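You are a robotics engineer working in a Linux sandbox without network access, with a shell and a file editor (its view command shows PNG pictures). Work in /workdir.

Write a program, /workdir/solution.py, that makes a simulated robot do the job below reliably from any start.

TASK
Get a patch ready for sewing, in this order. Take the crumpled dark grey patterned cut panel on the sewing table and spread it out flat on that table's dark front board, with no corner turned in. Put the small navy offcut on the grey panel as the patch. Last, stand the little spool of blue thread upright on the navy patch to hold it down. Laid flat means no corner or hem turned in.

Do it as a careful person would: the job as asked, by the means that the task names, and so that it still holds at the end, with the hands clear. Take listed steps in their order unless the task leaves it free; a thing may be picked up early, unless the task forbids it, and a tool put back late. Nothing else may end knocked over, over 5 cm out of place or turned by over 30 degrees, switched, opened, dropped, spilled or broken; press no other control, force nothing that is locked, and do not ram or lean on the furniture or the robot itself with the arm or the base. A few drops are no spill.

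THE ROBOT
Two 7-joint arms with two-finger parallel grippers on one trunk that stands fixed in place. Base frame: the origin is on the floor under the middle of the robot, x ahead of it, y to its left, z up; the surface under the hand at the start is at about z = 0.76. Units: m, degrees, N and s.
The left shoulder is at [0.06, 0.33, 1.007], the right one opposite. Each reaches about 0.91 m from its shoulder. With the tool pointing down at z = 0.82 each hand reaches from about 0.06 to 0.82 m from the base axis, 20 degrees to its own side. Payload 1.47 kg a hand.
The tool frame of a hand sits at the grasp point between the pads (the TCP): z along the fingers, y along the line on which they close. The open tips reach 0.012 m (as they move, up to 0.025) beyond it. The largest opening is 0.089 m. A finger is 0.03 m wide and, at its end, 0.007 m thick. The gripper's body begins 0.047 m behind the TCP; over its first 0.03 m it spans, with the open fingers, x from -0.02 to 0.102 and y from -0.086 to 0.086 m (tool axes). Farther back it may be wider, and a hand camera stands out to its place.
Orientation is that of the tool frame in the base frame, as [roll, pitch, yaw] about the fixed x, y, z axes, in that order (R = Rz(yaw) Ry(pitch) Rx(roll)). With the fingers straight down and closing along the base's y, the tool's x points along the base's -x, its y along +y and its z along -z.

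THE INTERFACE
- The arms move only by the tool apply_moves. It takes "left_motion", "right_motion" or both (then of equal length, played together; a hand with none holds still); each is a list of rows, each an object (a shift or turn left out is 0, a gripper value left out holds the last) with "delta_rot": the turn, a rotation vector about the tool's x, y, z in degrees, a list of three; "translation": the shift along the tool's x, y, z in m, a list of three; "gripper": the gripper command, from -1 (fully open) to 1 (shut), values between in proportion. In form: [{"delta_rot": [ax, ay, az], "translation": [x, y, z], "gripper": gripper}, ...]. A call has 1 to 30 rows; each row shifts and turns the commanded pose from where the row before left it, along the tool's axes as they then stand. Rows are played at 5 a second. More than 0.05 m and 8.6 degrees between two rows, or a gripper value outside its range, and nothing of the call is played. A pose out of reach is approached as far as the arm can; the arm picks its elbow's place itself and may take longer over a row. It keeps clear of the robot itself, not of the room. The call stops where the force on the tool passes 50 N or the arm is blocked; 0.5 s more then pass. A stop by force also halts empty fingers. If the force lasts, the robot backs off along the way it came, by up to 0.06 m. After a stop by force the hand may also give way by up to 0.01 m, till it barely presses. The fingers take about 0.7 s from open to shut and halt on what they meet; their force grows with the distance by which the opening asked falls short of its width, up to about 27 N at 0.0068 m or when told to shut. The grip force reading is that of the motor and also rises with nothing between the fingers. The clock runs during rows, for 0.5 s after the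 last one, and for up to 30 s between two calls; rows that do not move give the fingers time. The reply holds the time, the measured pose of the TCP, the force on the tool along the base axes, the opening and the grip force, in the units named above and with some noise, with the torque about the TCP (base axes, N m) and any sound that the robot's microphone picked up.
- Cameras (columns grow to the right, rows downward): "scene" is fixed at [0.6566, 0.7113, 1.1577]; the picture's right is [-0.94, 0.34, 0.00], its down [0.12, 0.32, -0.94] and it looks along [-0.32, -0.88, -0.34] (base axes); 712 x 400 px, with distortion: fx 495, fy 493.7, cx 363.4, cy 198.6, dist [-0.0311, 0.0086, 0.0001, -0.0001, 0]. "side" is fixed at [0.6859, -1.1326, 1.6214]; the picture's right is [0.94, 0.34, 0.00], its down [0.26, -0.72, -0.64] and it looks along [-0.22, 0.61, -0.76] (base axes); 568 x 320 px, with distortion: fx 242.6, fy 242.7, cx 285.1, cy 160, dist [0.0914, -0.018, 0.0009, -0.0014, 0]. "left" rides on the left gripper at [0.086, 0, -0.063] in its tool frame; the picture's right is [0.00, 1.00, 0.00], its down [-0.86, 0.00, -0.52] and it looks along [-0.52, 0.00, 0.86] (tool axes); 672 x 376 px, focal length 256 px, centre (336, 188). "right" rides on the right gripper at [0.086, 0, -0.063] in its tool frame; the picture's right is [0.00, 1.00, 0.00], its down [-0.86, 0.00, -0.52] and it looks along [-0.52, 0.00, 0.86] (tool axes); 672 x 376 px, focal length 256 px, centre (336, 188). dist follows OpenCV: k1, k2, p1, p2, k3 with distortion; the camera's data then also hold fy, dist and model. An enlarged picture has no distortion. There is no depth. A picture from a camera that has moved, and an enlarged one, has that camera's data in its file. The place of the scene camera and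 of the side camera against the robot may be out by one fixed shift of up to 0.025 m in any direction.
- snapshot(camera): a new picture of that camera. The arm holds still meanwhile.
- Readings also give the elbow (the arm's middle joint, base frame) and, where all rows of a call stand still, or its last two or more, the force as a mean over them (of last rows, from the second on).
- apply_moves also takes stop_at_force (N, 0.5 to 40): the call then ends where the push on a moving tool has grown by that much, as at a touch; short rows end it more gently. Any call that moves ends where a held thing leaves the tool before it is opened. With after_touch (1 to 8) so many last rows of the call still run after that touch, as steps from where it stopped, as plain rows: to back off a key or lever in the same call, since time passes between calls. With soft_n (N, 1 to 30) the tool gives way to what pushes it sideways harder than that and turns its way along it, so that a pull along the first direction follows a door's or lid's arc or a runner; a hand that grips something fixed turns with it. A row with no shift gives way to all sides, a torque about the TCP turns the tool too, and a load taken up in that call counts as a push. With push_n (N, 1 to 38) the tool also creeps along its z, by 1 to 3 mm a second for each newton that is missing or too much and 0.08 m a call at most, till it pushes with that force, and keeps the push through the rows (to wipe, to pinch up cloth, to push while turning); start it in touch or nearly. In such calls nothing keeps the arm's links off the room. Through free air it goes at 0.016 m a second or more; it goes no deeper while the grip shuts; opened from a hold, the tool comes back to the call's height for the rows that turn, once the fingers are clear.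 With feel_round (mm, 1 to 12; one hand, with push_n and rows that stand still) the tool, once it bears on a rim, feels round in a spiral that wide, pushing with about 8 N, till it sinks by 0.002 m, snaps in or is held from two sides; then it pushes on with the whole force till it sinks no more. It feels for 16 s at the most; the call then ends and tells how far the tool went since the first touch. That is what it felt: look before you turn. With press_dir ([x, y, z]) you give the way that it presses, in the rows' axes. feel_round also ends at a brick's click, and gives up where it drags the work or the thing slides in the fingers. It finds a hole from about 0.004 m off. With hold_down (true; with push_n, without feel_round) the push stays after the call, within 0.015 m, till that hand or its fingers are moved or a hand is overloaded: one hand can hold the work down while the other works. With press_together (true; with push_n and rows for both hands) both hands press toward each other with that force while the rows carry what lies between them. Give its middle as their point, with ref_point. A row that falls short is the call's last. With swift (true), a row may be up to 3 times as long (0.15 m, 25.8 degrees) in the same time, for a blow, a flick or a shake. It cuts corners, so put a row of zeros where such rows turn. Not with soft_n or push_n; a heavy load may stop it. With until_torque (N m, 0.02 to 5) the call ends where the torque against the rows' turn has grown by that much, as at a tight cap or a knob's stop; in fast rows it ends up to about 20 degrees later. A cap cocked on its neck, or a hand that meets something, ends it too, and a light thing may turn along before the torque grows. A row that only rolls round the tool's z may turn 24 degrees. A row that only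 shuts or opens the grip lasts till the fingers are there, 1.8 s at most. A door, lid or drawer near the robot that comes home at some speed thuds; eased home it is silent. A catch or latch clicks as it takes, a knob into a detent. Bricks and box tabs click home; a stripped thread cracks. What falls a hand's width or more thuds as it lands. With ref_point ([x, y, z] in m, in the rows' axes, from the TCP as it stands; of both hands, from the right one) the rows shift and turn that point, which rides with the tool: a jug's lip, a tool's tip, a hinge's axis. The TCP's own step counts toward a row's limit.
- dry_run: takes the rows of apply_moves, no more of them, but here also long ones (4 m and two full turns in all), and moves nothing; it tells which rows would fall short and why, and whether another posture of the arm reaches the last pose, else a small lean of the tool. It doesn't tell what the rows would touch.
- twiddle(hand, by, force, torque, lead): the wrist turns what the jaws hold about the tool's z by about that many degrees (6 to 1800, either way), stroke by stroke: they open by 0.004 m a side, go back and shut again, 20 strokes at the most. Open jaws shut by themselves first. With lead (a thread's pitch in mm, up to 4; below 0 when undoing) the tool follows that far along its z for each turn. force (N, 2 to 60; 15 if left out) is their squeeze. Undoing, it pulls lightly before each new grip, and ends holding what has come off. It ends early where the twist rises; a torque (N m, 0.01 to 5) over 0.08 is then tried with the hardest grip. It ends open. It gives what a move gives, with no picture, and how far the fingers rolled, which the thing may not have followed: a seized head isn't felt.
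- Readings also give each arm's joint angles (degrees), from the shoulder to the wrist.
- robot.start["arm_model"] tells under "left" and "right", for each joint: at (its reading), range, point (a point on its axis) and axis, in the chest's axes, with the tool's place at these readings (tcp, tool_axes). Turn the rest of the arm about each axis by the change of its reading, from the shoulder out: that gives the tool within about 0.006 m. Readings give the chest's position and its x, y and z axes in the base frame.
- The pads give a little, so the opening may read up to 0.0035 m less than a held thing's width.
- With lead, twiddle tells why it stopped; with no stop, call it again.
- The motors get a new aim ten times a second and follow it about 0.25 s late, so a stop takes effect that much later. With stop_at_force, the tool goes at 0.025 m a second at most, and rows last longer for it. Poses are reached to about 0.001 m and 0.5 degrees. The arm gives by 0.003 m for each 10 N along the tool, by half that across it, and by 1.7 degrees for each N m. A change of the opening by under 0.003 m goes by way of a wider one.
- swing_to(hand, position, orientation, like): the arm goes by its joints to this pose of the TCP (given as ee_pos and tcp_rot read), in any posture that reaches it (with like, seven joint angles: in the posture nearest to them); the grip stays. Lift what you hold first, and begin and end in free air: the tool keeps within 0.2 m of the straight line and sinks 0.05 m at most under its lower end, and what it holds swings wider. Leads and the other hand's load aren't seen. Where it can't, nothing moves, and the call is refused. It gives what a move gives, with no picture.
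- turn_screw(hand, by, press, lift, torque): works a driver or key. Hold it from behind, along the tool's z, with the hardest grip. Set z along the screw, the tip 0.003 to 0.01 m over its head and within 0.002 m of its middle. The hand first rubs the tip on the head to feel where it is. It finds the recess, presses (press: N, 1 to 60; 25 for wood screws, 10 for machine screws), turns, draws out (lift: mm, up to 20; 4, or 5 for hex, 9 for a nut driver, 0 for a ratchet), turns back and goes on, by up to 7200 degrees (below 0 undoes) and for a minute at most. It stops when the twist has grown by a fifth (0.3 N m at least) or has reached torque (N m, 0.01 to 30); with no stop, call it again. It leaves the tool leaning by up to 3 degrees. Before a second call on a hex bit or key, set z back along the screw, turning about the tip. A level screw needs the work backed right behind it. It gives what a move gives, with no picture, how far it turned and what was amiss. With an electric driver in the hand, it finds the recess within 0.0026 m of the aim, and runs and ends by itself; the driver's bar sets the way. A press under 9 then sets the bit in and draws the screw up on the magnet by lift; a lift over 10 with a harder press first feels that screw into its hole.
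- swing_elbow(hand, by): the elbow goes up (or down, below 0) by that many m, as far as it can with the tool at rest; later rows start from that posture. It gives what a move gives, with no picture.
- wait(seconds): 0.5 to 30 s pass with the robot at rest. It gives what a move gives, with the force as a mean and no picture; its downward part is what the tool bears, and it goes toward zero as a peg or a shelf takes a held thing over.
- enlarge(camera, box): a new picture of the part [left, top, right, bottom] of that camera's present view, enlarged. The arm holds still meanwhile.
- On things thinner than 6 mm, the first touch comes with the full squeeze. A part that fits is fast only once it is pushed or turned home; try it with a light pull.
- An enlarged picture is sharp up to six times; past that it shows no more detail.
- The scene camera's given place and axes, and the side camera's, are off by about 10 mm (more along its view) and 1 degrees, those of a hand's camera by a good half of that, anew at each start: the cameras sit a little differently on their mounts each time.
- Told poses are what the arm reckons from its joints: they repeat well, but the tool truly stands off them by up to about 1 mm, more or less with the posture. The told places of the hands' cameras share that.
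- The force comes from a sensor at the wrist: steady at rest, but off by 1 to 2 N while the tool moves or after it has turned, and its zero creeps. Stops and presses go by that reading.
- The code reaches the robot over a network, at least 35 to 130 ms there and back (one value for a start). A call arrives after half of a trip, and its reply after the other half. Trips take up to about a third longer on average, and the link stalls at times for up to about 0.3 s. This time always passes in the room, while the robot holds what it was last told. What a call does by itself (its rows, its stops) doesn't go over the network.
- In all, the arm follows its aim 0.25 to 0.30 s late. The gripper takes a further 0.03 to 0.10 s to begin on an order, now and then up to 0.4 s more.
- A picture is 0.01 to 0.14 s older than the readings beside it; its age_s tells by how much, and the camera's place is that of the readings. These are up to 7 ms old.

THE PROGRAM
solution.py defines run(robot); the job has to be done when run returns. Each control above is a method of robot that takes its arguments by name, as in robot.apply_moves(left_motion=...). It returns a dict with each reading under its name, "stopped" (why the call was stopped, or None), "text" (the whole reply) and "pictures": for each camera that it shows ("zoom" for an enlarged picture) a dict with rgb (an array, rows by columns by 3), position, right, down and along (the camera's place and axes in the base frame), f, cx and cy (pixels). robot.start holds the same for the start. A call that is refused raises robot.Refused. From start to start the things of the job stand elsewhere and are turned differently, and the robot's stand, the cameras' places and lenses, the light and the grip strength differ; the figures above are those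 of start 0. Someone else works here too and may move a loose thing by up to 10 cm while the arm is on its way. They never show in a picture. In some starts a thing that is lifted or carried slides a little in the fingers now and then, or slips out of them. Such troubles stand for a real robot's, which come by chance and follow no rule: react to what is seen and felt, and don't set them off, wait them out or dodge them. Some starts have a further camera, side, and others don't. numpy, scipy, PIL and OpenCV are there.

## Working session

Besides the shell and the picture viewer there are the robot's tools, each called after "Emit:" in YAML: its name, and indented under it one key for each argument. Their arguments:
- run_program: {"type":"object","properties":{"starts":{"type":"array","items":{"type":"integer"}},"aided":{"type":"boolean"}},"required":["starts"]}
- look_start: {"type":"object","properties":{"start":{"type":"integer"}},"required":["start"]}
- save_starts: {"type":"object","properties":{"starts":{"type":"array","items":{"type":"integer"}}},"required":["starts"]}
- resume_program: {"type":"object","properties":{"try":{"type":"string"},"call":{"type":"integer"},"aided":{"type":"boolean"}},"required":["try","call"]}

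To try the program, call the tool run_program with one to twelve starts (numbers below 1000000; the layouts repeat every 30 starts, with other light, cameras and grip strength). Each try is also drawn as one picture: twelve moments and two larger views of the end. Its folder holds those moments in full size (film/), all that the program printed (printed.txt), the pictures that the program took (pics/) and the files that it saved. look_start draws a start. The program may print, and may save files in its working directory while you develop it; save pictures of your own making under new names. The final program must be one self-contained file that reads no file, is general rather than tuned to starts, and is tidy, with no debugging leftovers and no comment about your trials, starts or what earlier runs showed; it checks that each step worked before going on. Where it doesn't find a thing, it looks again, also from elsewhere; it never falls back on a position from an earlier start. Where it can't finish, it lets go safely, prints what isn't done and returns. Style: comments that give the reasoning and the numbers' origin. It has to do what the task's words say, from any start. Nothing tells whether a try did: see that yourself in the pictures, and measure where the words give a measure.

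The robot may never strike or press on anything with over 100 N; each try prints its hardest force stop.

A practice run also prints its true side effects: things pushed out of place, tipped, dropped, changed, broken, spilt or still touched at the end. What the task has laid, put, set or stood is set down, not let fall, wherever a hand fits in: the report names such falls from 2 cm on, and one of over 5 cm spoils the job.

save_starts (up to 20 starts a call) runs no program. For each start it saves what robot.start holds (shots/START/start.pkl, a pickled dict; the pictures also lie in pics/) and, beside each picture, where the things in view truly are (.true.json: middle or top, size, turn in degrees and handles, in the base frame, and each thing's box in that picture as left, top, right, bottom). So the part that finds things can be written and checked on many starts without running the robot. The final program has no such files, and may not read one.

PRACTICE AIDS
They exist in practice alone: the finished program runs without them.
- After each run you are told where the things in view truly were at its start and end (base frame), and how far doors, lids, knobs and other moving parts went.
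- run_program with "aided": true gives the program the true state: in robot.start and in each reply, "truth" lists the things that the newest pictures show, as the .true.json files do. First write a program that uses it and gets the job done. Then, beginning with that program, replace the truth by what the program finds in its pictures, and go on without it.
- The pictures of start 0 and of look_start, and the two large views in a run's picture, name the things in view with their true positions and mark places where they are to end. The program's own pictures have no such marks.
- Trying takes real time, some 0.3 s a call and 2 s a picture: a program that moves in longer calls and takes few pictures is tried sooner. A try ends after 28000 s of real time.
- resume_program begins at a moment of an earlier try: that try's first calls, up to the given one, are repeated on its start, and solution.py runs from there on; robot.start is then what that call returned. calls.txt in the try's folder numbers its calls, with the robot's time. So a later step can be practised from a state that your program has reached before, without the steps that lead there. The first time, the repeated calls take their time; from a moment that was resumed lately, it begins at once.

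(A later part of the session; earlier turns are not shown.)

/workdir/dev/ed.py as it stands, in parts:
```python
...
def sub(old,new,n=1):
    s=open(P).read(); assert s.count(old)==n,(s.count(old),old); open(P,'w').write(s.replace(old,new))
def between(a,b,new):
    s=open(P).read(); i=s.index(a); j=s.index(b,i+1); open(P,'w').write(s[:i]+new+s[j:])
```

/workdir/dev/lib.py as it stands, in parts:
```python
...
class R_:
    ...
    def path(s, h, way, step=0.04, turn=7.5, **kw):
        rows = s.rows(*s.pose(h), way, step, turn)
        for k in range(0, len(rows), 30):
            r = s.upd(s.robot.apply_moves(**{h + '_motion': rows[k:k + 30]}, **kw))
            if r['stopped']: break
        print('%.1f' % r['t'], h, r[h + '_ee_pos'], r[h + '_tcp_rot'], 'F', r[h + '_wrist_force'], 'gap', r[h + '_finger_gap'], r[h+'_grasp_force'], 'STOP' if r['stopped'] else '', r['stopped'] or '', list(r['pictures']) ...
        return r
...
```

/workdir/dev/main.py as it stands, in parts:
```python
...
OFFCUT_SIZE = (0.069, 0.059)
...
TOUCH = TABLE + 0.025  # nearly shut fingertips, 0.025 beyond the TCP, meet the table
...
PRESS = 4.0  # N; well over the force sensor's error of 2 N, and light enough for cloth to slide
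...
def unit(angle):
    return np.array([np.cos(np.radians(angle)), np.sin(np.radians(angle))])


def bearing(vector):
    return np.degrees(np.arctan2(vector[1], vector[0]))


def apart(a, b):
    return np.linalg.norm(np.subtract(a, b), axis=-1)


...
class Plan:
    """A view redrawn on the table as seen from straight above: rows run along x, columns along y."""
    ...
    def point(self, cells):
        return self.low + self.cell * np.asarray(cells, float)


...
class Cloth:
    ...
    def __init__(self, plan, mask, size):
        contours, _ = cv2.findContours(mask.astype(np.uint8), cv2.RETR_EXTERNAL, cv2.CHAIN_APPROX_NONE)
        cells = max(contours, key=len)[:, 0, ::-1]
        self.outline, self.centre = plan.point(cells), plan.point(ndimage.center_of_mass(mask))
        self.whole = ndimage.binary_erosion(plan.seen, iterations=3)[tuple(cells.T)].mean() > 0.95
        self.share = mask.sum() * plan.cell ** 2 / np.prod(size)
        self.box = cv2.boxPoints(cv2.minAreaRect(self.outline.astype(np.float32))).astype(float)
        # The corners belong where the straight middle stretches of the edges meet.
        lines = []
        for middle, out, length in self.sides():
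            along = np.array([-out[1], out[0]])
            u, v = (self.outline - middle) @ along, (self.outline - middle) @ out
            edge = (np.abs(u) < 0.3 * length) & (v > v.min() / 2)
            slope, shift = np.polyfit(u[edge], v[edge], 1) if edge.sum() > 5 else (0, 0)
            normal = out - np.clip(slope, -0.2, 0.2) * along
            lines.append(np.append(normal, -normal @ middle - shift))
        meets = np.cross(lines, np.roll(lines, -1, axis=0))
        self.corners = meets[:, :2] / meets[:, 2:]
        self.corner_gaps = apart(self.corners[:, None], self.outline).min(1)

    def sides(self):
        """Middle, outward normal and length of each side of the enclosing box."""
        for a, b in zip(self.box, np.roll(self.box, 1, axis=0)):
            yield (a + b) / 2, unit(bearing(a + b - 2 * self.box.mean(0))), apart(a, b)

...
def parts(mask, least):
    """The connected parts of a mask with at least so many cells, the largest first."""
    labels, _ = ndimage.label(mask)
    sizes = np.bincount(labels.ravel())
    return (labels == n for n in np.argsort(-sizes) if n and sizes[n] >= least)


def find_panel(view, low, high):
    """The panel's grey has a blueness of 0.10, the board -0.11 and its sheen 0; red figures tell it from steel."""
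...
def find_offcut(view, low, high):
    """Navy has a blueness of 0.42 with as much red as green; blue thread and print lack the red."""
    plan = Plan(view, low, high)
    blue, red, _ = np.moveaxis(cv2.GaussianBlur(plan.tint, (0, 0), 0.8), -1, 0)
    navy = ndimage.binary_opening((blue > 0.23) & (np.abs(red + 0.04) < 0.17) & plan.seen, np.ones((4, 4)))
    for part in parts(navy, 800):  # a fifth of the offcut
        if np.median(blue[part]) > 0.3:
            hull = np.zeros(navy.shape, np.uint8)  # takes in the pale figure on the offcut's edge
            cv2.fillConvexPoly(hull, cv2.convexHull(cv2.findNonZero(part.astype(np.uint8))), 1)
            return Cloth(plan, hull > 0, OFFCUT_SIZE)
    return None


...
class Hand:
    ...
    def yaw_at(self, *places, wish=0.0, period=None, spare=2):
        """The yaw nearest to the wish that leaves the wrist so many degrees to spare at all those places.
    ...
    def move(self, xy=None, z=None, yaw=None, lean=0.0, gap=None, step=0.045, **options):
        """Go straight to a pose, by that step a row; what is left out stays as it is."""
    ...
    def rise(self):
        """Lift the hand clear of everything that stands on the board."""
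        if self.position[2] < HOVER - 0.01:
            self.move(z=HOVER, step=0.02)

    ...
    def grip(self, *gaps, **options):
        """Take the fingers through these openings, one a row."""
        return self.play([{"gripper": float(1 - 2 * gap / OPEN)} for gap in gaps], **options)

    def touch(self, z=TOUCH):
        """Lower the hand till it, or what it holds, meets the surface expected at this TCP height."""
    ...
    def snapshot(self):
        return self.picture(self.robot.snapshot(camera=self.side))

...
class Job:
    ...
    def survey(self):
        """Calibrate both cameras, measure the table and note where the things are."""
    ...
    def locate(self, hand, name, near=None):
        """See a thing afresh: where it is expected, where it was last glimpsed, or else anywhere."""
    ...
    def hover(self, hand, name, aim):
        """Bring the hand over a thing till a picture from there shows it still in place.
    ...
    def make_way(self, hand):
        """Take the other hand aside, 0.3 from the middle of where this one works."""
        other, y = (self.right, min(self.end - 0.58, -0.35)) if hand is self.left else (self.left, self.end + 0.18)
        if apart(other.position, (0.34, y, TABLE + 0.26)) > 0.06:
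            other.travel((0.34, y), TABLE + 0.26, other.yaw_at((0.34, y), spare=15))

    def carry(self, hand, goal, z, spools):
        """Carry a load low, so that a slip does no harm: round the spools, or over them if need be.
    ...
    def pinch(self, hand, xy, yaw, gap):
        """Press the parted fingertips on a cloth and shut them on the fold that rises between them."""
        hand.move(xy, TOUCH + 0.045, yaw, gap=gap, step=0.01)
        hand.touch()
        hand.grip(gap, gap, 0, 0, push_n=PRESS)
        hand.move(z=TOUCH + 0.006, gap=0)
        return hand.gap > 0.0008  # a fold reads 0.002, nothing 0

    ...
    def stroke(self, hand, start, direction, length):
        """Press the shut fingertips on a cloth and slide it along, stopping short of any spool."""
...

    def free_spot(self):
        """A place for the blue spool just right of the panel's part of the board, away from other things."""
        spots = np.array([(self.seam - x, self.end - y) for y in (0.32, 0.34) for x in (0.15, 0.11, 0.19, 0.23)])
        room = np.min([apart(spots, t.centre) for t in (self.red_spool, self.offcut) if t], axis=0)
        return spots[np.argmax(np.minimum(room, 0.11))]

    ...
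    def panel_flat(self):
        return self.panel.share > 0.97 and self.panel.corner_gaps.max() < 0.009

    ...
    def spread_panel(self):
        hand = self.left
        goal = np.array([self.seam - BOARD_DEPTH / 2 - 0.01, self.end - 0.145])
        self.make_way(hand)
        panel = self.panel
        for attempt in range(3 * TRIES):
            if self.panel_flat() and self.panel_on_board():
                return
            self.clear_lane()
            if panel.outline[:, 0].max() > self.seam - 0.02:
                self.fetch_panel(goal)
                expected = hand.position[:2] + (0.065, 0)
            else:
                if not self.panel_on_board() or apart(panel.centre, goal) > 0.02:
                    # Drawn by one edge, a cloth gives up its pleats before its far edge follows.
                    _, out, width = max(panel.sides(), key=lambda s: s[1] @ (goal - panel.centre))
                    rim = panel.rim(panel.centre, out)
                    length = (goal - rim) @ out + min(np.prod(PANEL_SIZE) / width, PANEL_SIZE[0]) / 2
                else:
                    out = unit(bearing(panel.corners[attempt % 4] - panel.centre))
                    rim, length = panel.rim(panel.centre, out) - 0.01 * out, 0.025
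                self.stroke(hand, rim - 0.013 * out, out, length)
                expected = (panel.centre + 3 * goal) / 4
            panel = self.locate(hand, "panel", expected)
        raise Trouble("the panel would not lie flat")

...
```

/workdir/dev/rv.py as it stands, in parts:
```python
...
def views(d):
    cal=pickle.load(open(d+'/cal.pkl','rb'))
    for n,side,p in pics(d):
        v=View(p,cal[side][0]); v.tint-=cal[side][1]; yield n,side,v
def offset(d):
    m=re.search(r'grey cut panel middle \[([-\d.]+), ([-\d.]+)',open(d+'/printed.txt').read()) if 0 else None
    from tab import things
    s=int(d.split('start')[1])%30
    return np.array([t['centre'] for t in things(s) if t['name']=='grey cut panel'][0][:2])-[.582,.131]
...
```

```bash
cd /workdir && cat dev/log.py dev/ed.py dev/rv.py dev/t5.py dev/brief.sh dev/e7.py dev/mont.py; ls runs
```

```text
# ---- development logging (not part of the final program)
import pickle as _pk, traceback as _tb
_run = run
def _say(*a):
    with open('log.txt', 'a') as f: print(*a, file=f)
def _desc(t):
    if isinstance(t, Cloth): return f'{t.centre.round(3)} share {t.share:.3f} gaps {(t.corner_gaps*1000).round()}'
    return f'{t.centre.round(4)} {t.heading} fit {t.fit:.2f}'
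_note = Job.note
def _n(self, view):
    r = _note(self, view); _say('   SEE', '; '.join(f'{k} {_desc(getattr(self, k))}' for k in sorted(r)))
    _pk.dump({'seam': self.seam, 'end': self.end, 'left': (self.left.error, self.left.white), 'right': (self.right.error, self.right.white)}, open('cal.pkl', 'wb'))
    return r
Job.note = _n
class _R:
    def __init__(s, robot): s._r = robot; s.start = robot.start; s.Refused = robot.Refused; s.n = 0; s.seen = {}
    def __getattr__(s, name):
        def call(**kw):
            r = getattr(s._r, name)(**kw); s.n += 1
            h = 'left' if 'left_motion' in kw else 'right' if 'right_motion' in kw else kw.get('camera', kw.get('hand'))
            o = {k: v for k, v in kw.items() if 'motion' not in k}
            if name == 'dry_run': _say(s.n, 'dry', r['text'][:300])
            elif name in ('snapshot', 'enlarge'): _say(s.n, name, h)
            else:
                extra = [l for l in r['text'].split('\n') if not l.startswith(('t:', 'left_', 'right_', 'chest', 'left joints', 'right joints'))]
                _say(s.n, r['t'], h[0], r[h + '_ee_pos'], r[h + '_tcp_rot'], 'F', r[h + '_wrist_force'][2], 'gap', r[h + '_finger_gap'], r[h + '_grasp_force'], 'J', ' '.join('%d' % a for a in r[h + '_joint angles']), o or '', ' '.join(extra).replace('the force on the tool changed by as much as was asked; the commanded pose now lies on the row\'s line, as far along as the tool got', 'touch')[:260])
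            for t in r.get('truth') or []:
                if t['name'] in ('grey cut panel', 'navy offcut', 'thread spool'):
                    d = str([t['name']] + [t[k] for k in ('centre', 'own_corners', 'lies_open', 'top_z', 'tilt') if k in t])
                    if d not in s.seen: s.seen[d] = 1; _say('      TRUE', d)
            return r
        return call
def run(robot):
    try: _run(_R(robot))
    except Exception: _say(_tb.format_exc()); raise
import re
P='/workdir/dev/main.py'
def sub(old,new,n=1):
    s=open(P).read(); assert s.count(old)==n,(s.count(old),old); open(P,'w').write(s.replace(old,new))
def between(a,b,new):
    s=open(P).read(); i=s.index(a); j=s.index(b,i+1); open(P,'w').write(s[:i]+new+s[j:])
"""views of a logged run: views(dir) -> [(name, View, side, truth)]"""
import sys,glob,pickle,json,re,os; sys.path.insert(0,'/workdir/dev')
from main import *
from t1 import withfingers
def pics(d):
    gaps={'l':.089,'r':.089}; G=[]
    for l in open(d+'/log.txt'):
        m=re.match(r'\d+ [\d.]+ ([lr]) .* gap ([\d.]+)',l)
        if m: gaps[m[1]]=float(m[2])
        m=re.match(r'(\d+) snapshot (\w)',l)
        if m: G.append((int(m[1]),gaps.get(m[2])))
    F=[f for f in sorted(glob.glob(d+'/pics/*.png')) if '/000_' not in f]
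    for f,(n,g) in zip(F,G):
        side=f.split('_')[-1][:-4]
        if side not in('left','right'): continue
        j=json.load(open(f[:-3]+'json')); j['rgb']=cv2.imread(f)[...,::-1].copy()
        yield n,side,withfingers(j,g)
def views(d):
    cal=pickle.load(open(d+'/cal.pkl','rb'))
    for n,side,p in pics(d):
        v=View(p,cal[side][0]); v.tint-=cal[side][1]; yield n,side,v
def offset(d):
    m=re.search(r'grey cut panel middle \[([-\d.]+), ([-\d.]+)',open(d+'/printed.txt').read()) if 0 else None
    from tab import things
    s=int(d.split('start')[1])%30
    return np.array([t['centre'] for t in things(s) if t['name']=='grey cut panel'][0][:2])-[.582,.131]
def overlay(v,low,high,tag=''):
    im=v.rgb.astype(np.uint8).copy(); im[v.clear==0]//=2
    lo=np.maximum(low,v.eye[:2]-.35); hi=np.maximum(np.minimum(high,v.eye[:2]+(.55,.35)),lo+.05)
    for f,c in((find_panel,(0,255,0)),(find_offcut,(255,255,0))):
        P=f(v,lo,hi)
        if P: cv2.polylines(im,[v.pixel(np.insert(P.outline,2,TABLE,axis=1)).round().astype(np.int32)],True,c if P.whole else (255,0,255))
    for s in find_spools(v,lo,hi): cv2.circle(im,tuple(v.pixel(np.append(s.centre,.803 if s.heading is None else .774)).astype(int)),5,(0,255,255) if s.blue else (255,0,0),1)
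    cv2.putText(im,tag,(4,16),0,.6,(255,255,0)); return im
def sheet(ims,cols=3,scale=.7):
    ims=[cv2.resize(i,(int(672*scale),int(376*scale)),interpolation=cv2.INTER_AREA) for i in ims]
    while len(ims)%cols: ims.append(ims[0]*0)
    cv2.imwrite('/tmp/m.png',np.vstack([np.hstack(ims[i:i+cols]) for i in range(0,len(ims),cols)])[...,::-1])
if __name__=='__main__':
    ims=[]
    for a in sys.argv[1:]:
        r,s,ns=a.split(':'); d=f'/workdir/runs/{r}_start{s}'; o=offset(d); ns=[int(n) for n in ns.split(',')]
        ims+=[overlay(v,o+[.185,-1],o+[.755,.245],f'{s}:{n}') for n,side,v in views(d) if n in ns]
    sheet(ims)
import sys; sys.path.insert(0,'/workdir/dev')
from rv import *
np.set_printoptions(precision=0,suppress=True,linewidth=200)
for d in sorted(sum((glob.glob(f'/workdir/runs/{r}_*') for r in sys.argv[1:]),[])):
    o=offset(d); cal=pickle.load(open(d+'/cal.pkl','rb')); P=list(pics(d))
    V=[View(p,cal['left'][0]) for n,s,p in P if s=='left'][:4]
    w,end=read_pale_top(V,cal['seam']); s=f"{d[-11:]} seam {(cal['seam']-o[0])*1000:.0f} end {(end-o[1])*1000:.0f}"
    for n,side,v in list(views(d))[9:]:
        lo=np.maximum(o+[.185,-1],v.eye[:2]-.35); hi=np.maximum(np.minimum(o+[.755,.245],v.eye[:2]+(.55,.35)),lo+.05)
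        p=find_panel(v,lo,hi); q=find_offcut(v,lo,hi)
        if p and p.whole and p.share>.7: s+=f' P{p.share:.3f}/{p.corner_gaps.max()*1000:.0f}'
        if q and q.whole and v.eye[2]<1.05: s+=f' N{q.share:.2f}/{q.corner_gaps.max()*1000:.0f}'
    print(s[:260])
#!/bin/bash
# unusual replies in the logs of run $1
for d in /workdir/runs/$1_*; do echo "== $(basename $d) $(tail -1 $d/calls.txt)"; grep -v -E "TRUE|SEE|snapshot" $d/log.txt | grep -E "stopped|short|sound|heard|left the|leaves|Trace|Error" | grep -v ": touch$" | cut -c1-330 | head -${2:-6}; done

def _truth(robot, hand, name):
    r = robot.snapshot(camera=hand.side)
    t = [t for t in r['truth'] if t['name'] == name]
    if not t:
        t = [t for t in robot.snapshot(camera='scene')['truth'] if t['name'] == name]
    return t[0]
def _res(*a):
    with open('res.txt', 'a') as f: print(*a, file=f)
def transfer(job, robot, v, goal):
    h = job.right
    t = _truth(robot, h, 'navy offcut'); C = np.array(t['own_corners'])[:, :2]; c = np.array(t['centre'][:2])
    along = (C[2] + C[3] - C[0] - C[1]); yaw = (bearing(along) + 135) % 180 - 135
    yaw = h.yaw_at(c, goal, wish=yaw); side = unit(yaw + 90); ax = unit(yaw)
    off, gap, lift = (0.0135, 0.018, 0.045) if v[0] == 'C' else (0, 0.032, 0.03) if v[0] == 'W' else (0, 0.022, 0.035)
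    xy = c + off * side; g = goal + off * side
    h.travel(xy, HOVER, tool(yaw), gap)
    ok = job.pinch(h, xy, yaw, gap)
    h.move(z=TOUCH + lift, step=0.012)
    s = g - 0.04 * side if v[0] == 'C' else g - 0.05 * ax if v == 'G' else g
    h.move(s, step=0.03)
    hang = _truth(robot, h, 'navy offcut')
    if v == 'G':
        h.move(z=TOUCH + 0.024); h.move(g, TOUCH + 0.004, step=0.008)
    if v[0] == 'C':
        h.move(g - 0.02 * side, TOUCH + 0.03, step=0.008); h.move(g + 0.004 * side, TOUCH + 0.011, step=0.008); h.move(g, TOUCH + 0.005, step=0.004)
    if v == 'C2':
        h.grip(0.008, 0.016, 0.024, 0.024); h.move(z=HOVER, step=0.02)
    elif v == 'I':
        h.move(z=TOUCH + 0.017, step=0.008); h.grip(0.022, 0.022); mid = _truth(robot, h, 'navy offcut'); _res('   mid', mid['lies_open'], mid['top_z'])
        h.move(z=HOVER, step=0.02)
    else:
        job.unpinch(h, gap + (0.014 if v in 'AG' else 0.008))
    t = _truth(robot, h, 'navy offcut'); p = _truth(robot, h, 'grey cut panel')
    rel = lambda q, o: [(round((np.array(k[:2]) - o) @ side * 1000), round(k[2] * 1000 - 760)) for k in q['own_corners']]
    _res(v, 'panel' if goal[1] > job.end - .2 else 'board', ok, 'hang', rel(hang, s), '->', t['lies_open'], t['top_z'], ((np.array(t['centre'][:2]) - goal) * 1000).round(), 'panel', p['centre'][:2], p['lies_open'])
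    return t['lies_open']
def run(robot):
    job = Job(robot); job.survey(); job.spread_panel(); job.make_way(job.right)
    V = ['C1', 'C2', 'I', 'G', 'W']; k = int(robot.start['pictures']['right']['rgb'].sum()) % len(V); V = V[k:] + V[:k]
    home = job.offcut.centre.copy(); job.right.travel(home, HOVER + .05, tool(-10))
    first = True
    for v in V + V:
        for goal in (job.panel.centre, job.panel.centre - (0, 0.135)):
            transfer(job, robot, v, goal)
import sys,cv2,numpy as np
def mont(files,out,cols=3,scale=1.0):
    ims=[]
    for f in files:
        im=cv2.imread(f) if isinstance(f,str) else f
        if scale!=1: im=cv2.resize(im,None,fx=scale,fy=scale,interpolation=cv2.INTER_AREA if scale<1 else cv2.INTER_CUBIC)
        if isinstance(f,str): cv2.putText(im,f[-28:],(4,14),0,0.45,(0,255,255),1)
        ims.append(im)
    h=max(i.shape[0] for i in ims);w=max(i.shape[1] for i in ims)
    rows=(len(ims)+cols-1)//cols
    M=np.zeros((rows*h,cols*w,3),np.uint8)
    for k,i in enumerate(ims): M[k//cols*h:k//cols*h+i.shape[0],k%cols*w:k%cols*w+i.shape[1]]=i
    cv2.imwrite(out,M)
if __name__=='__main__':
    mont(sys.argv[4:],sys.argv[1],int(sys.argv[2]),float(sys.argv[3]))
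003_start0
004_start4
005_start4
006_start4
007_start4
008_start10
008_start14
008_start17
008_start19
008_start26
008_start3
009_start0
009_start10
009_start17
009_start3
010_start13
010_start16
010_start18
010_start25
010_start4
011_start16
012_start1
012_start14
012_start16
012_start19
012_start2
012_start29
012_start5
012_start6
012_start7
012_start8
```

```bash
cd /workdir && cat > dev/t6.py <<'E'
import sys; sys.path.insert(0,'/workdir/dev')
from rv import *
ims=[]
for d in sorted(sum((glob.glob(f'/workdir/runs/{r}') for r in sys.argv[1:]),[])):
    o=offset(d)
    for n,side,v in list(views(d))[9:]:
        lo=np.maximum(o+[.185,-1],v.eye[:2]-.35); hi=np.maximum(np.minimum(o+[.755,.245],v.eye[:2]+(.55,.35)),lo+.05)
        p=find_panel(v,lo,hi)
        if p and p.whole and p.share>.96:
            pl=Plan(v,p.centre-.11,p.centre+.11,.0005); im=np.clip(pl.rgb*1.5,0,255).astype(np.uint8).copy()
            c=lambda q:((q-pl.low)/pl.cell)[...,::-1].round().astype(np.int32)
            cv2.polylines(im,[c(p.outline)],True,(0,255,0))
            for k,g in zip(p.corners,p.corner_gaps): cv2.circle(im,tuple(c(k)),2,(255,0,0)); cv2.putText(im,'%.0f'%(g*1000),tuple(c(k)+5),0,.4,(255,255,0))
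            cv2.putText(im,d[-11:]+f':{n} {p.share:.2f}',(4,12),0,.45,(255,255,0))
            ims.append(im); break
while len(ims)%3: ims.append(ims[0]*0)
cv2.imwrite('/tmp/m.png',np.vstack([np.hstack(ims[i:i+3]) for i in range(0,len(ims),3)])[...,::-1])
E
python3 dev/t6.py 012_start{2,5,6,8,14,16}
```

```text
(no output)
```

View /tmp/m.png

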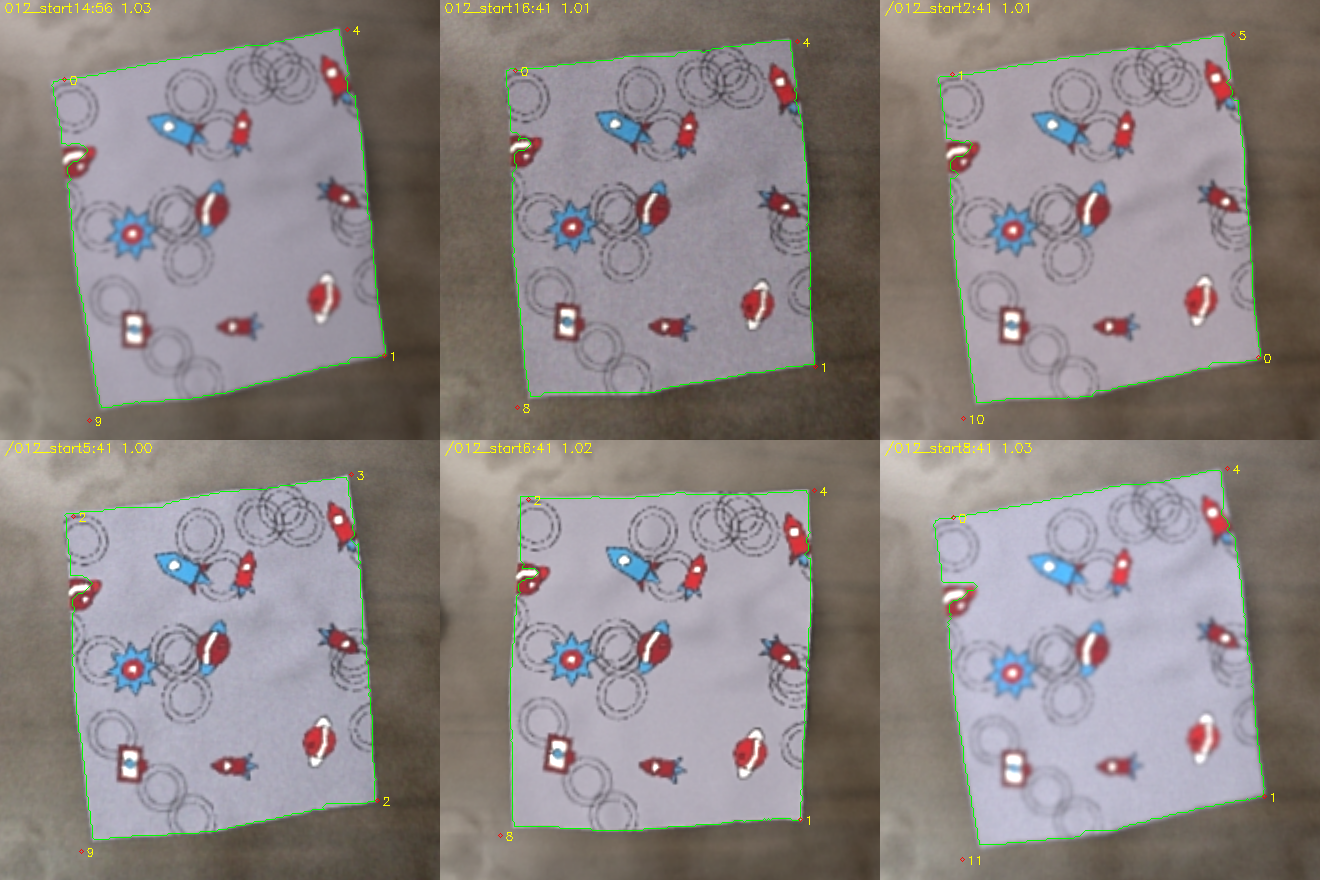

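```bash
cd /workdir && cat > /tmp/e.py <<'E'
import sys; sys.path.insert(0,'/workdir/dev')
from ed import *
between("        # The corners belong where the straight","    def sides(self)",'''        # The angle of a corner, by how much of a disc round its tip the cloth covers: a right
        # angle reads some 110 degrees, as blur rounds it, and one that is turned in over 145.
        self.corners = self.outline[apart(self.box[:, None], self.outline).argmin(1)]
        covered = (apart(self.corners[:, None], plan.point(np.argwhere(mask))) < 0.015).sum(1)
        self.corner_angles = 360 * covered * plan.cell ** 2 / (np.pi * 0.015 ** 2)

''')
sub("self.panel.corner_gaps.max() < 0.009","self.panel.corner_angles.max() < 135")
E
python3 /tmp/e.py; sed -i 's/gaps {(t.corner_gaps\*1000).round()}/ang {t.corner_angles.round()}/' dev/log.py; sed -i 's/corner_gaps.max()\*1000/corner_angles.max()/g' dev/t5.py; python3 dev/t5.py 009 012
```

```text
/009_start0 seam 504 end 212 P0.772/169 P1.016/109 N0.98/109 P1.014/107 N1.03/117 N1.06/113 N1.05/116 N1.06/116 N1.06/115 N1.06/122
009_start10 seam 504 end 210 N0.93/131 N0.94/134 P0.938/103 P1.013/107 N0.97/109 P1.018/106 N0.62/145 N0.63/128 P1.023/107 N0.80/134 N0.86/153 P1.024/109 N1.03/120 N1.04/112 P1.032/116 N1.04/122
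009_start17 seam 504 end 210 P0.773/135 P1.020/122 P1.018/131 P1.026/132 P1.027/111 N0.98/112 P1.021/113 N1.05/117 P1.017/111 N0.69/179
/009_start3 seam 505 end 210 P0.760/173 P1.009/103 N0.99/111 P1.041/107 N1.03/118 P1.044/104 N0.68/182
/012_start1 seam 504 end 210
012_start14 seam 504 end 212 N0.94/133 P0.764/145 P1.029/104 N0.98/113 P1.018/107 N1.05/118 P1.019/106 N0.76/180
012_start16 seam 504 end 210 P0.793/175 P1.010/99 N0.98/115 P1.022/105 N1.04/116 P1.017/109 P1.024/114 P1.019/101 N1.03/113
012_start19 seam 502 end 210 N0.95/131 P0.891/131 P1.017/107 N0.96/111 P1.013/107 N1.00/123 P1.016/115 N0.64/187
/012_start2 seam 504 end 212 P0.747/149 P1.015/109 N0.97/118 P1.020/110 N1.01/117 P1.027/111 N1.02/113
012_start29 seam 506 end 208
/012_start5 seam 506 end 210 P0.766/179 P1.001/105 N0.98/118 P1.020/108 N1.03/125 P1.025/111 N1.02/130
/012_start6 seam 506 end 212 P0.842/116 P1.017/102 N0.99/115 P1.025/109 N1.05/118 P1.027/107 N0.68/180
/012_start7 seam 506 end 210
/012_start8 seam 504 end 212 P0.770/177 P1.027/112 N0.98/117 P1.026/105 N1.05/114 P1.029/105 N0.68/181
```

```bash
cd /workdir && grep -E "TRUE.*panel|snapshot" runs/009_start17/log.txt | cut -c1-260 | head -40; sed -i 's/p.corner_gaps)/p.corner_angles)/; s/(g\*1000)/g/; s/ims.append(im); break/ims.append(im)/' dev/t6.py; python3 dev/t6.py 009_start17
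```

```text
1 snapshot right
      TRUE ['grey cut panel', [0.682, 0.081, 0.769], [[0.605, 0.132, 0.76], [0.6, 0.03, 0.76], [0.753, 0.034, 0.76], [0.765, 0.115, 0.761]], 0.59, 0.787]
3 snapshot right
5 snapshot right
7 snapshot right
8 snapshot left
10 snapshot left
12 snapshot left
14 snapshot left
16 snapshot left
      TRUE ['grey cut panel', [0.682, 0.081, 0.769], [[0.605, 0.132, 0.76], [0.6, 0.03, 0.76], [0.753, 0.034, 0.76], [0.765, 0.116, 0.761]], 0.59, 0.786]
      TRUE ['grey cut panel', [0.68, 0.086, 0.769], [[0.606, 0.114, 0.76], [0.596, 0.046, 0.76], [0.752, 0.034, 0.76], [0.756, 0.143, 0.76]], 0.57, 0.792]
      TRUE ['grey cut panel', [0.68, 0.087, 0.769], [[0.609, 0.117, 0.76], [0.595, 0.047, 0.76], [0.752, 0.034, 0.76], [0.755, 0.144, 0.76]], 0.57, 0.794]
      TRUE ['grey cut panel', [0.668, 0.097, 0.782], [[0.601, 0.112, 0.767], [0.583, 0.066, 0.761], [0.748, 0.041, 0.76], [0.731, 0.145, 0.76]], 0.53, 0.821]
      TRUE ['grey cut panel', [0.553, 0.103, 0.778], [[0.49, 0.112, 0.766], [0.474, 0.063, 0.761], [0.641, 0.063, 0.764], [0.609, 0.13, 0.76]], 0.52, 0.82]
      TRUE ['grey cut panel', [0.436, 0.091, 0.769], [[0.371, 0.118, 0.76], [0.352, 0.049, 0.762], [0.519, 0.039, 0.764], [0.505, 0.112, 0.76]], 0.57, 0.801]
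      TRUE ['grey cut panel', [0.435, 0.091, 0.767], [[0.371, 0.119, 0.76], [0.351, 0.048, 0.763], [0.518, 0.039, 0.763], [0.503, 0.11, 0.76]], 0.58, 0.794]
      TRUE ['grey cut panel', [0.437, 0.086, 0.766], [[0.373, 0.15, 0.76], [0.359, 0.017, 0.762], [0.524, 0.03, 0.763], [0.5, 0.103, 0.76]], 0.76, 0.789]
      TRUE ['grey cut panel', [0.437, 0.086, 0.766], [[0.374, 0.151, 0.76], [0.359, 0.017, 0.762], [0.524, 0.03, 0.763], [0.5, 0.103, 0.76]], 0.76, 0.789]
29 snapshot left
      TRUE ['grey cut panel', [0.437, 0.086, 0.766], [[0.374, 0.151, 0.76], [0.359, 0.016, 0.762], [0.524, 0.03, 0.763], [0.5, 0.103, 0.76]], 0.76, 0.789]
      TRUE ['grey cut panel', [0.439, 0.025, 0.761], [[0.348, 0.09, 0.76], [0.364, -0.053, 0.762], [0.529, -0.039, 0.763], [0.503, 0.09, 0.76]], 0.99, 0.767]
      TRUE ['grey cut panel', [0.439, 0.026, 0.761], [[0.348, 0.09, 0.76], [0.364, -0.053, 0.762], [0.529, -0.039, 0.763], [0.503, 0.09, 0.76]], 0.99, 0.767]
37 snapshot left
      TRUE ['grey cut panel', [0.44, 0.025, 0.761], [[0.349, 0.09, 0.76], [0.365, -0.053, 0.762], [0.53, -0.04, 0.761], [0.503, 0.09, 0.76]], 0.99, 0.767]
      TRUE ['grey cut panel', [0.44, 0.025, 0.761], [[0.348, 0.09, 0.76], [0.364, -0.053, 0.762], [0.529, -0.04, 0.76], [0.503, 0.09, 0.76]], 0.99, 0.767]
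      TRUE ['grey cut panel', [0.459, 0.011, 0.761], [[0.368, 0.076, 0.76], [0.384, -0.068, 0.762], [0.55, -0.055, 0.76], [0.522, 0.082, 0.76]], 1.0, 0.766]
      TRUE ['grey cut panel', [0.459, 0.011, 0.761], [[0.368, 0.076, 0.76], [0.384, -0.068, 0.762], [0.549, -0.054, 0.763], [0.522, 0.082, 0.76]], 1.0, 0.766]
45 snapshot left
      TRUE ['grey cut panel', [0.459, 0.011, 0.761], [[0.368, 0.076, 0.76], [0.384, -0.068, 0.762], [0.549, -0.054, 0.763], [0.524, 0.081, 0.76]], 1.0, 0.766]
      TRUE ['grey cut panel', [0.459, 0.011, 0.761], [[0.368, 0.076, 0.76], [0.384, -0.068, 0.762], [0.549, -0.054, 0.763], [0.524, 0.081, 0.76]], 0.99, 0.766]
      TRUE ['grey cut panel', [0.475, 0.028, 0.761], [[0.384, 0.093, 0.76], [0.4, -0.051, 0.762], [0.564, -0.038, 0.763], [0.54, 0.098, 0.76]], 1.0, 0.766]
      TRUE ['grey cut panel', [0.475, 0.028, 0.761], [[0.383, 0.093, 0.76], [0.4, -0.051, 0.762], [0.564, -0.037, 0.763], [0.539, 0.098, 0.76]], 1.0, 0.766]
53 snapshot left
      TRUE ['grey cut panel', [0.475, 0.028, 0.761], [[0.384, 0.092, 0.76], [0.401, -0.052, 0.762], [0.565, -0.037, 0.763], [0.539, 0.098, 0.76]], 1.0, 0.766]
      TRUE ['grey cut panel', [0.453, 0.026, 0.761], [[0.361, 0.091, 0.76], [0.378, -0.054, 0.762], [0.543, -0.039, 0.763], [0.524, 0.104, 0.76]], 1.0, 0.766]
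      TRUE ['grey cut panel', [0.452, 0.026, 0.761], [[0.361, 0.091, 0.76], [0.377, -0.053, 0.762], [0.541, -0.039, 0.763], [0.524, 0.104, 0.76]], 1.0, 0.766]
61 snapshot left
64 snapshot right
      TRUE ['grey cut panel', [0.451, 0.026, 0.761], [[0.36, 0.092, 0.76], [0.376, -0.052, 0.762], [0.541, -0.039, 0.763], [0.524, 0.104, 0.76]], 1.0, 0.766]
```

View /tmp/m.png

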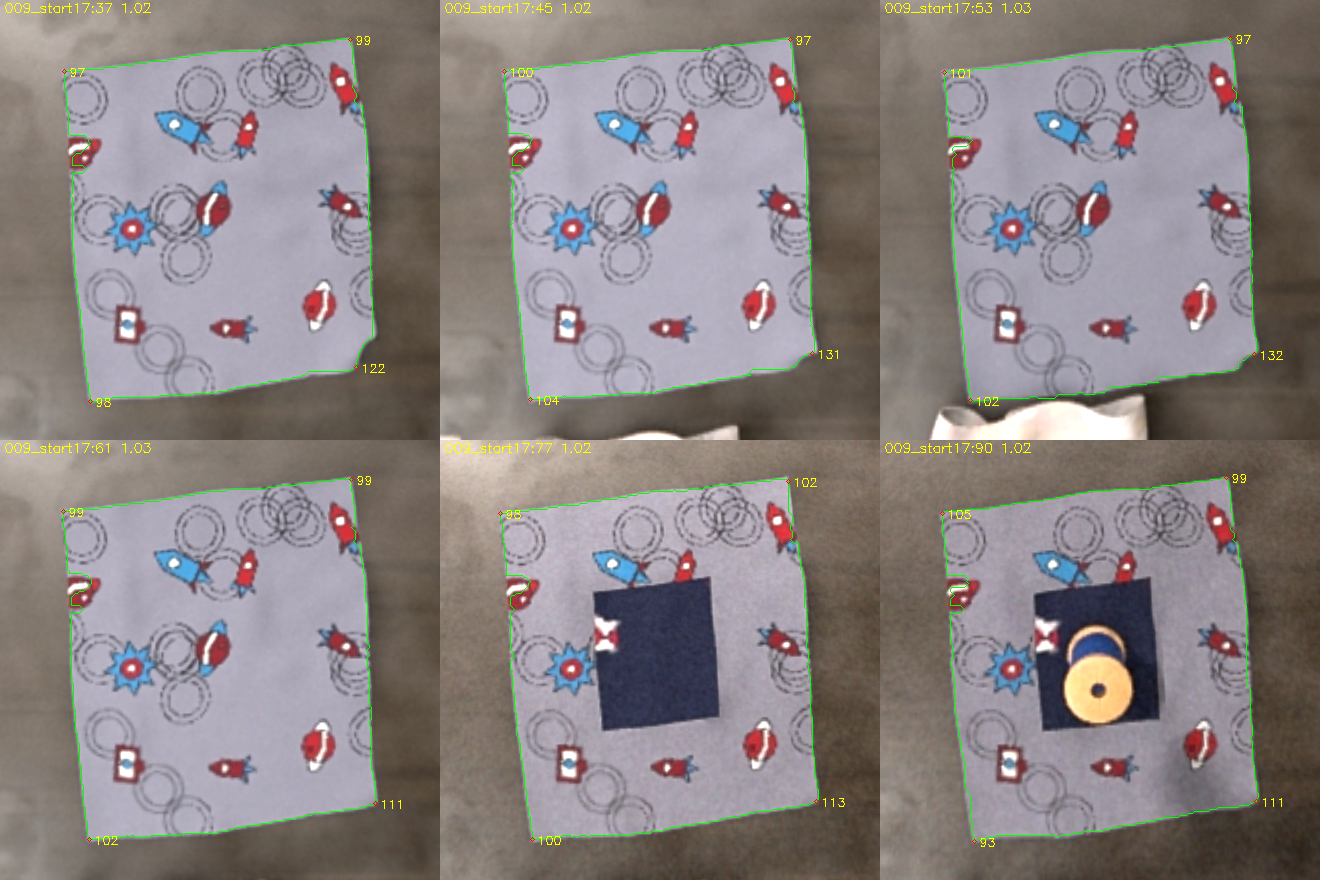

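```bash
cd /workdir && cat > /tmp/e.py <<'E'
import sys; sys.path.insert(0,'/workdir/dev')
from ed import *
between("        # The angle of a corner, by","    def sides(self)",'''
    def corners(self):
        """The four tips, and how far each falls short of where the two hems beside it would meet."""
        hull = cv2.convexHull(self.outline.astype(np.float32))[:, 0].astype(float)
        way = np.cumsum(apart(hull, np.roll(hull, 1, axis=0)))
        ring = np.column_stack([np.interp(np.arange(600) / 600, way / way[-1], h, period=1) for h in hull.T])
        tips = apart(self.box[:, None], ring).argmin(1)
        a, b, c, d = (np.insert(ring[(tips + k) % 600], 2, 1, axis=1) for k in (-55, -22, 22, 55))
        meets = np.cross(np.cross(a, b), np.cross(c, d))
        return ring[tips], apart(meets[:, None, :2] / meets[:, None, 2:], self.outline).min(1)

''')
E
python3 /tmp/e.py; sed -i 's/ang {t.corner_angles.round()}/gaps {(t.corners()[1]*1000).round(1)}/' dev/log.py; sed -i 's/corner_angles.max():.0f/corners()[1].max()*1000:.1f/g' dev/t5.py; python3 dev/t5.py 009 012
```

```text
/009_start0 seam 504 end 212 P0.772/1.1 P1.016/2.0 N0.98/2.5 P1.014/2.5 N1.03/2.1 N1.06/2.0 N1.05/2.7 N1.06/2.8 N1.06/2.6 N1.06/2.9
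009_start10 seam 504 end 210 N0.93/2.9 N0.94/3.1 P0.938/1.9 P1.013/1.4 N0.97/2.2 P1.018/2.1 N0.62/4.1 N0.63/4.5 P1.023/1.6 N0.80/3.9 N0.86/3.9 P1.024/1.3 N1.03/2.1 N1.04/1.8 P1.032/2.6 N1.04/1.8
009_start17 seam 504 end 210 P0.773/1.1 P1.020/8.4 P1.018/5.8 P1.026/6.4 P1.027/1.7 N0.98/2.8 P1.021/1.9 N1.05/2.2 P1.017/1.8 N0.69/4.8
/009_start3 seam 505 end 210 P0.760/3.0 P1.009/1.8 N0.99/2.2 P1.041/2.1 N1.03/3.0 P1.044/2.0 N0.68/5.8
/012_start1 seam 504 end 210
012_start14 seam 504 end 212 N0.94/3.0 P0.764/1.7 P1.029/1.5 N0.98/2.8 P1.018/2.1 N1.05/2.3 P1.019/1.8 N0.76/4.7
012_start16 seam 504 end 210 P0.793/1.4 P1.010/1.5 N0.98/2.3 P1.022/2.1 N1.04/2.9 P1.017/2.2 P1.024/2.6 P1.019/1.4 N1.03/2.2
012_start19 seam 502 end 210 N0.95/2.7 P0.891/2.4 P1.017/1.6 N0.96/2.5 P1.013/1.5 N1.00/2.3 P1.016/1.3 N0.64/7.2
/012_start2 seam 504 end 212 P0.747/2.7 P1.015/2.4 N0.97/3.0 P1.020/2.4 N1.01/2.0 P1.027/1.9 N1.02/2.0
012_start29 seam 506 end 208
/012_start5 seam 506 end 210 P0.766/7.2 P1.001/1.8 N0.98/2.6 P1.020/1.8 N1.03/2.5 P1.025/2.1 N1.02/2.8
/012_start6 seam 506 end 212 P0.842/3.8 P1.017/2.0 N0.99/2.6 P1.025/1.8 N1.05/2.2 P1.027/2.5 N0.68/4.4
/012_start7 seam 506 end 210
/012_start8 seam 504 end 212 P0.770/4.1 P1.027/2.1 N0.98/2.3 P1.026/2.0 N1.05/2.2 P1.029/1.6 N0.68/6.1
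```

```bash
cd /workdir && cat > /tmp/e.py <<'E'
import sys; sys.path.insert(0,'/workdir/dev')
from ed import *
sub("self.panel.corner_angles.max() < 135","self.panel.corners()[1].max() < 0.004")
sub('''    for part in parts(navy, 800):  # a fifth of the offcut
        if np.median(blue[part]) > 0.3:
''','''    for group in parts(ndimage.binary_dilation(navy, iterations=6), 1500):  # a spool on it splits it in two
        part = navy & group
        if part.sum() > 800 and np.median(blue[part]) > 0.3:  # a fifth of the offcut
''')
sub('''                    out = unit(bearing(panel.corners[attempt % 4] - panel.centre))
                    rim, length = panel.rim(panel.centre, out) - 0.01 * out, 0.025
''','''                    # A corner that is turned under unrolls as the cloth is drawn away from it.
                    tips, gaps = panel.corners()
                    out = unit(bearing(panel.centre - tips[gaps.argmax() if panel.share > 0.97 else attempt % 4]))
                    rim, length = panel.rim(panel.centre, out) - 0.01 * out, 0.03
''')
sub('''    def free_spot(self):''','''    def stretch(self, hand, offcut, yaw):
        """Press a fingertip on either edge of the offcut and part them till a pleat between them is out."""
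        width, length = sorted(side[2] for side in offcut.sides())[1:3]
        gap, full = max(width - 0.012, 0), min(np.prod(OFFCUT_SIZE) / length, OFFCUT_SIZE[0])
        hand.move(offcut.box.mean(0), TOUCH + 0.045, yaw, gap=gap, step=0.01)
        hand.touch()
        hand.grip(gap, *np.linspace(gap, full - 0.008, 5), full - 0.008, push_n=PRESS)
        hand.rise()

    def free_spot(self):''')
E
python3 /tmp/e.py; python3 dev/t5.py 009 012 | cut -c28-
cat > dev/e8.py <<'E'

def _truth(robot, hand, name):
    r = robot.snapshot(camera=hand.side)
    t = [t for t in r['truth'] if t['name'] == name]
    if not t:
        t = [t for t in robot.snapshot(camera='scene')['truth'] if t['name'] == name]
    return t[0]
def _res(*a):
    with open('res.txt', 'a') as f: print(*a, file=f)
def run(robot):
    job = Job(robot); job.survey(); h = job.right; job.make_way(h)
    rng = np.random.default_rng(int(robot.start['pictures']['right']['rgb'].sum()))
    home = np.array([job.seam - .16, job.end - .17])
    def aim(offcut):
        _, out, _ = min(offcut.sides(), key=lambda s: s[2])
        return offcut.centre, h.yaw_at(offcut.centre, wish=bearing(out), period=180)
    def look(tag):
        xy, yaw = job.hover(h, 'offcut', aim); o = job.offcut; t = robot.last['navy offcut']
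        _res(f"  {tag:8s} #{robot.n} share {o.share:.2f} gap {o.corners()[1].max()*1000:.1f} box {np.round(sorted(s[2]*1000 for s in o.sides())[1:3])} true {t['lies_open']} top {t['top_z']} z", [round(c[2]*1000-760) for c in t['own_corners']])
        return xy, yaw, o
    xy, yaw, o = look('start')
    for cycle in range(5):
        job.pinch(h, xy, yaw, 0.032)
        d = unit(rng.uniform(0, 360))
        job.carry(h, home - .04 * d, TOUCH + .027, [job.spool, job.red_spool])
        h.move(home + .04 * d, gap=rng.choice([.008, .014]), step=.02); h.grip(.032)
        job.locate(h, 'offcut', home)
        xy, yaw, o = look('dropped')
        for k in range(5):
            if o.share > .92: break
            if k % 2 == 0: job.stretch(h, o, yaw); tag = 'stretch'
            else:
                out = unit(yaw + (90 if k == 1 else -90)); job.stroke(h, o.rim(o.centre, out) - .005 * out, out, .05); tag = 'stroke'
                job.offcut.centre = o.centre + .04 * out
            xy, yaw, o = look(tag)
E
python3 - <<'E'
s=open('/workdir/dev/log.py').read()
s=s.replace("s.seen = {}","s.seen = {}; s.last = {}").replace("                if t['name'] in (","                s.last[t['name']] = t\n                if t['name'] in (")
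open('/workdir/dev/log.py','w').write(s)
E
cat dev/main.py dev/log.py > solution.py
```

```text
2 P0.772/1.1 P1.016/2.0 N0.98/2.5 P1.014/2.5 N1.03/2.1 N1.06/2.0 N1.05/2.7 N1.06/2.8 N1.06/2.6 N1.06/2.9
0 N0.93/2.9 N0.94/3.1 P0.938/1.9 P1.013/1.4 N0.97/2.2 P1.018/2.1 N0.62/4.1 N0.63/4.5 P1.023/1.6 N0.80/3.9 N0.86/3.9 P1.024/1.3 N1.03/2.1 N1.04/1.8 P1.032/2.6 N1.04/1.8
0 P0.773/1.1 P1.020/8.4 P1.018/5.8 P1.026/6.4 P1.027/1.7 N0.98/2.8 P1.021/1.9 N1.05/2.2 P1.017/1.8 N1.03/1.5
0 P0.760/3.0 P1.009/1.8 N0.99/2.2 P1.041/2.1 N1.03/3.0 P1.044/2.0 N1.02/1.7
0
2 N0.94/3.0 P0.764/1.7 P1.029/1.5 N0.98/2.8 P1.018/2.1 N1.05/2.3 P1.019/1.8 N1.05/2.4
0 P0.793/1.4 P1.010/1.5 N0.98/2.3 P1.022/2.1 N1.04/2.9 P1.017/2.2 P1.024/2.6 P1.019/1.4 N1.03/2.2
0 N0.95/2.7 P0.891/2.4 P1.017/1.6 N0.96/2.5 P1.013/1.5 N1.00/2.3 P1.016/1.3 N0.99/2.2
2 P0.747/2.7 P1.015/2.4 N0.97/3.0 P1.020/2.4 N1.01/2.0 P1.027/1.9 N1.02/2.0
8
0 P0.766/7.2 P1.001/1.8 N0.98/2.6 P1.020/1.8 N1.03/2.5 P1.025/2.1 N1.02/2.8
2 P0.842/3.8 P1.017/2.0 N0.99/2.6 P1.025/1.8 N1.05/2.2 P1.027/2.5 N1.04/2.0
0
2 P0.770/4.1 P1.027/2.1 N0.98/2.3 P1.026/2.0 N1.05/2.2 P1.029/1.6 N1.06/2.0
```

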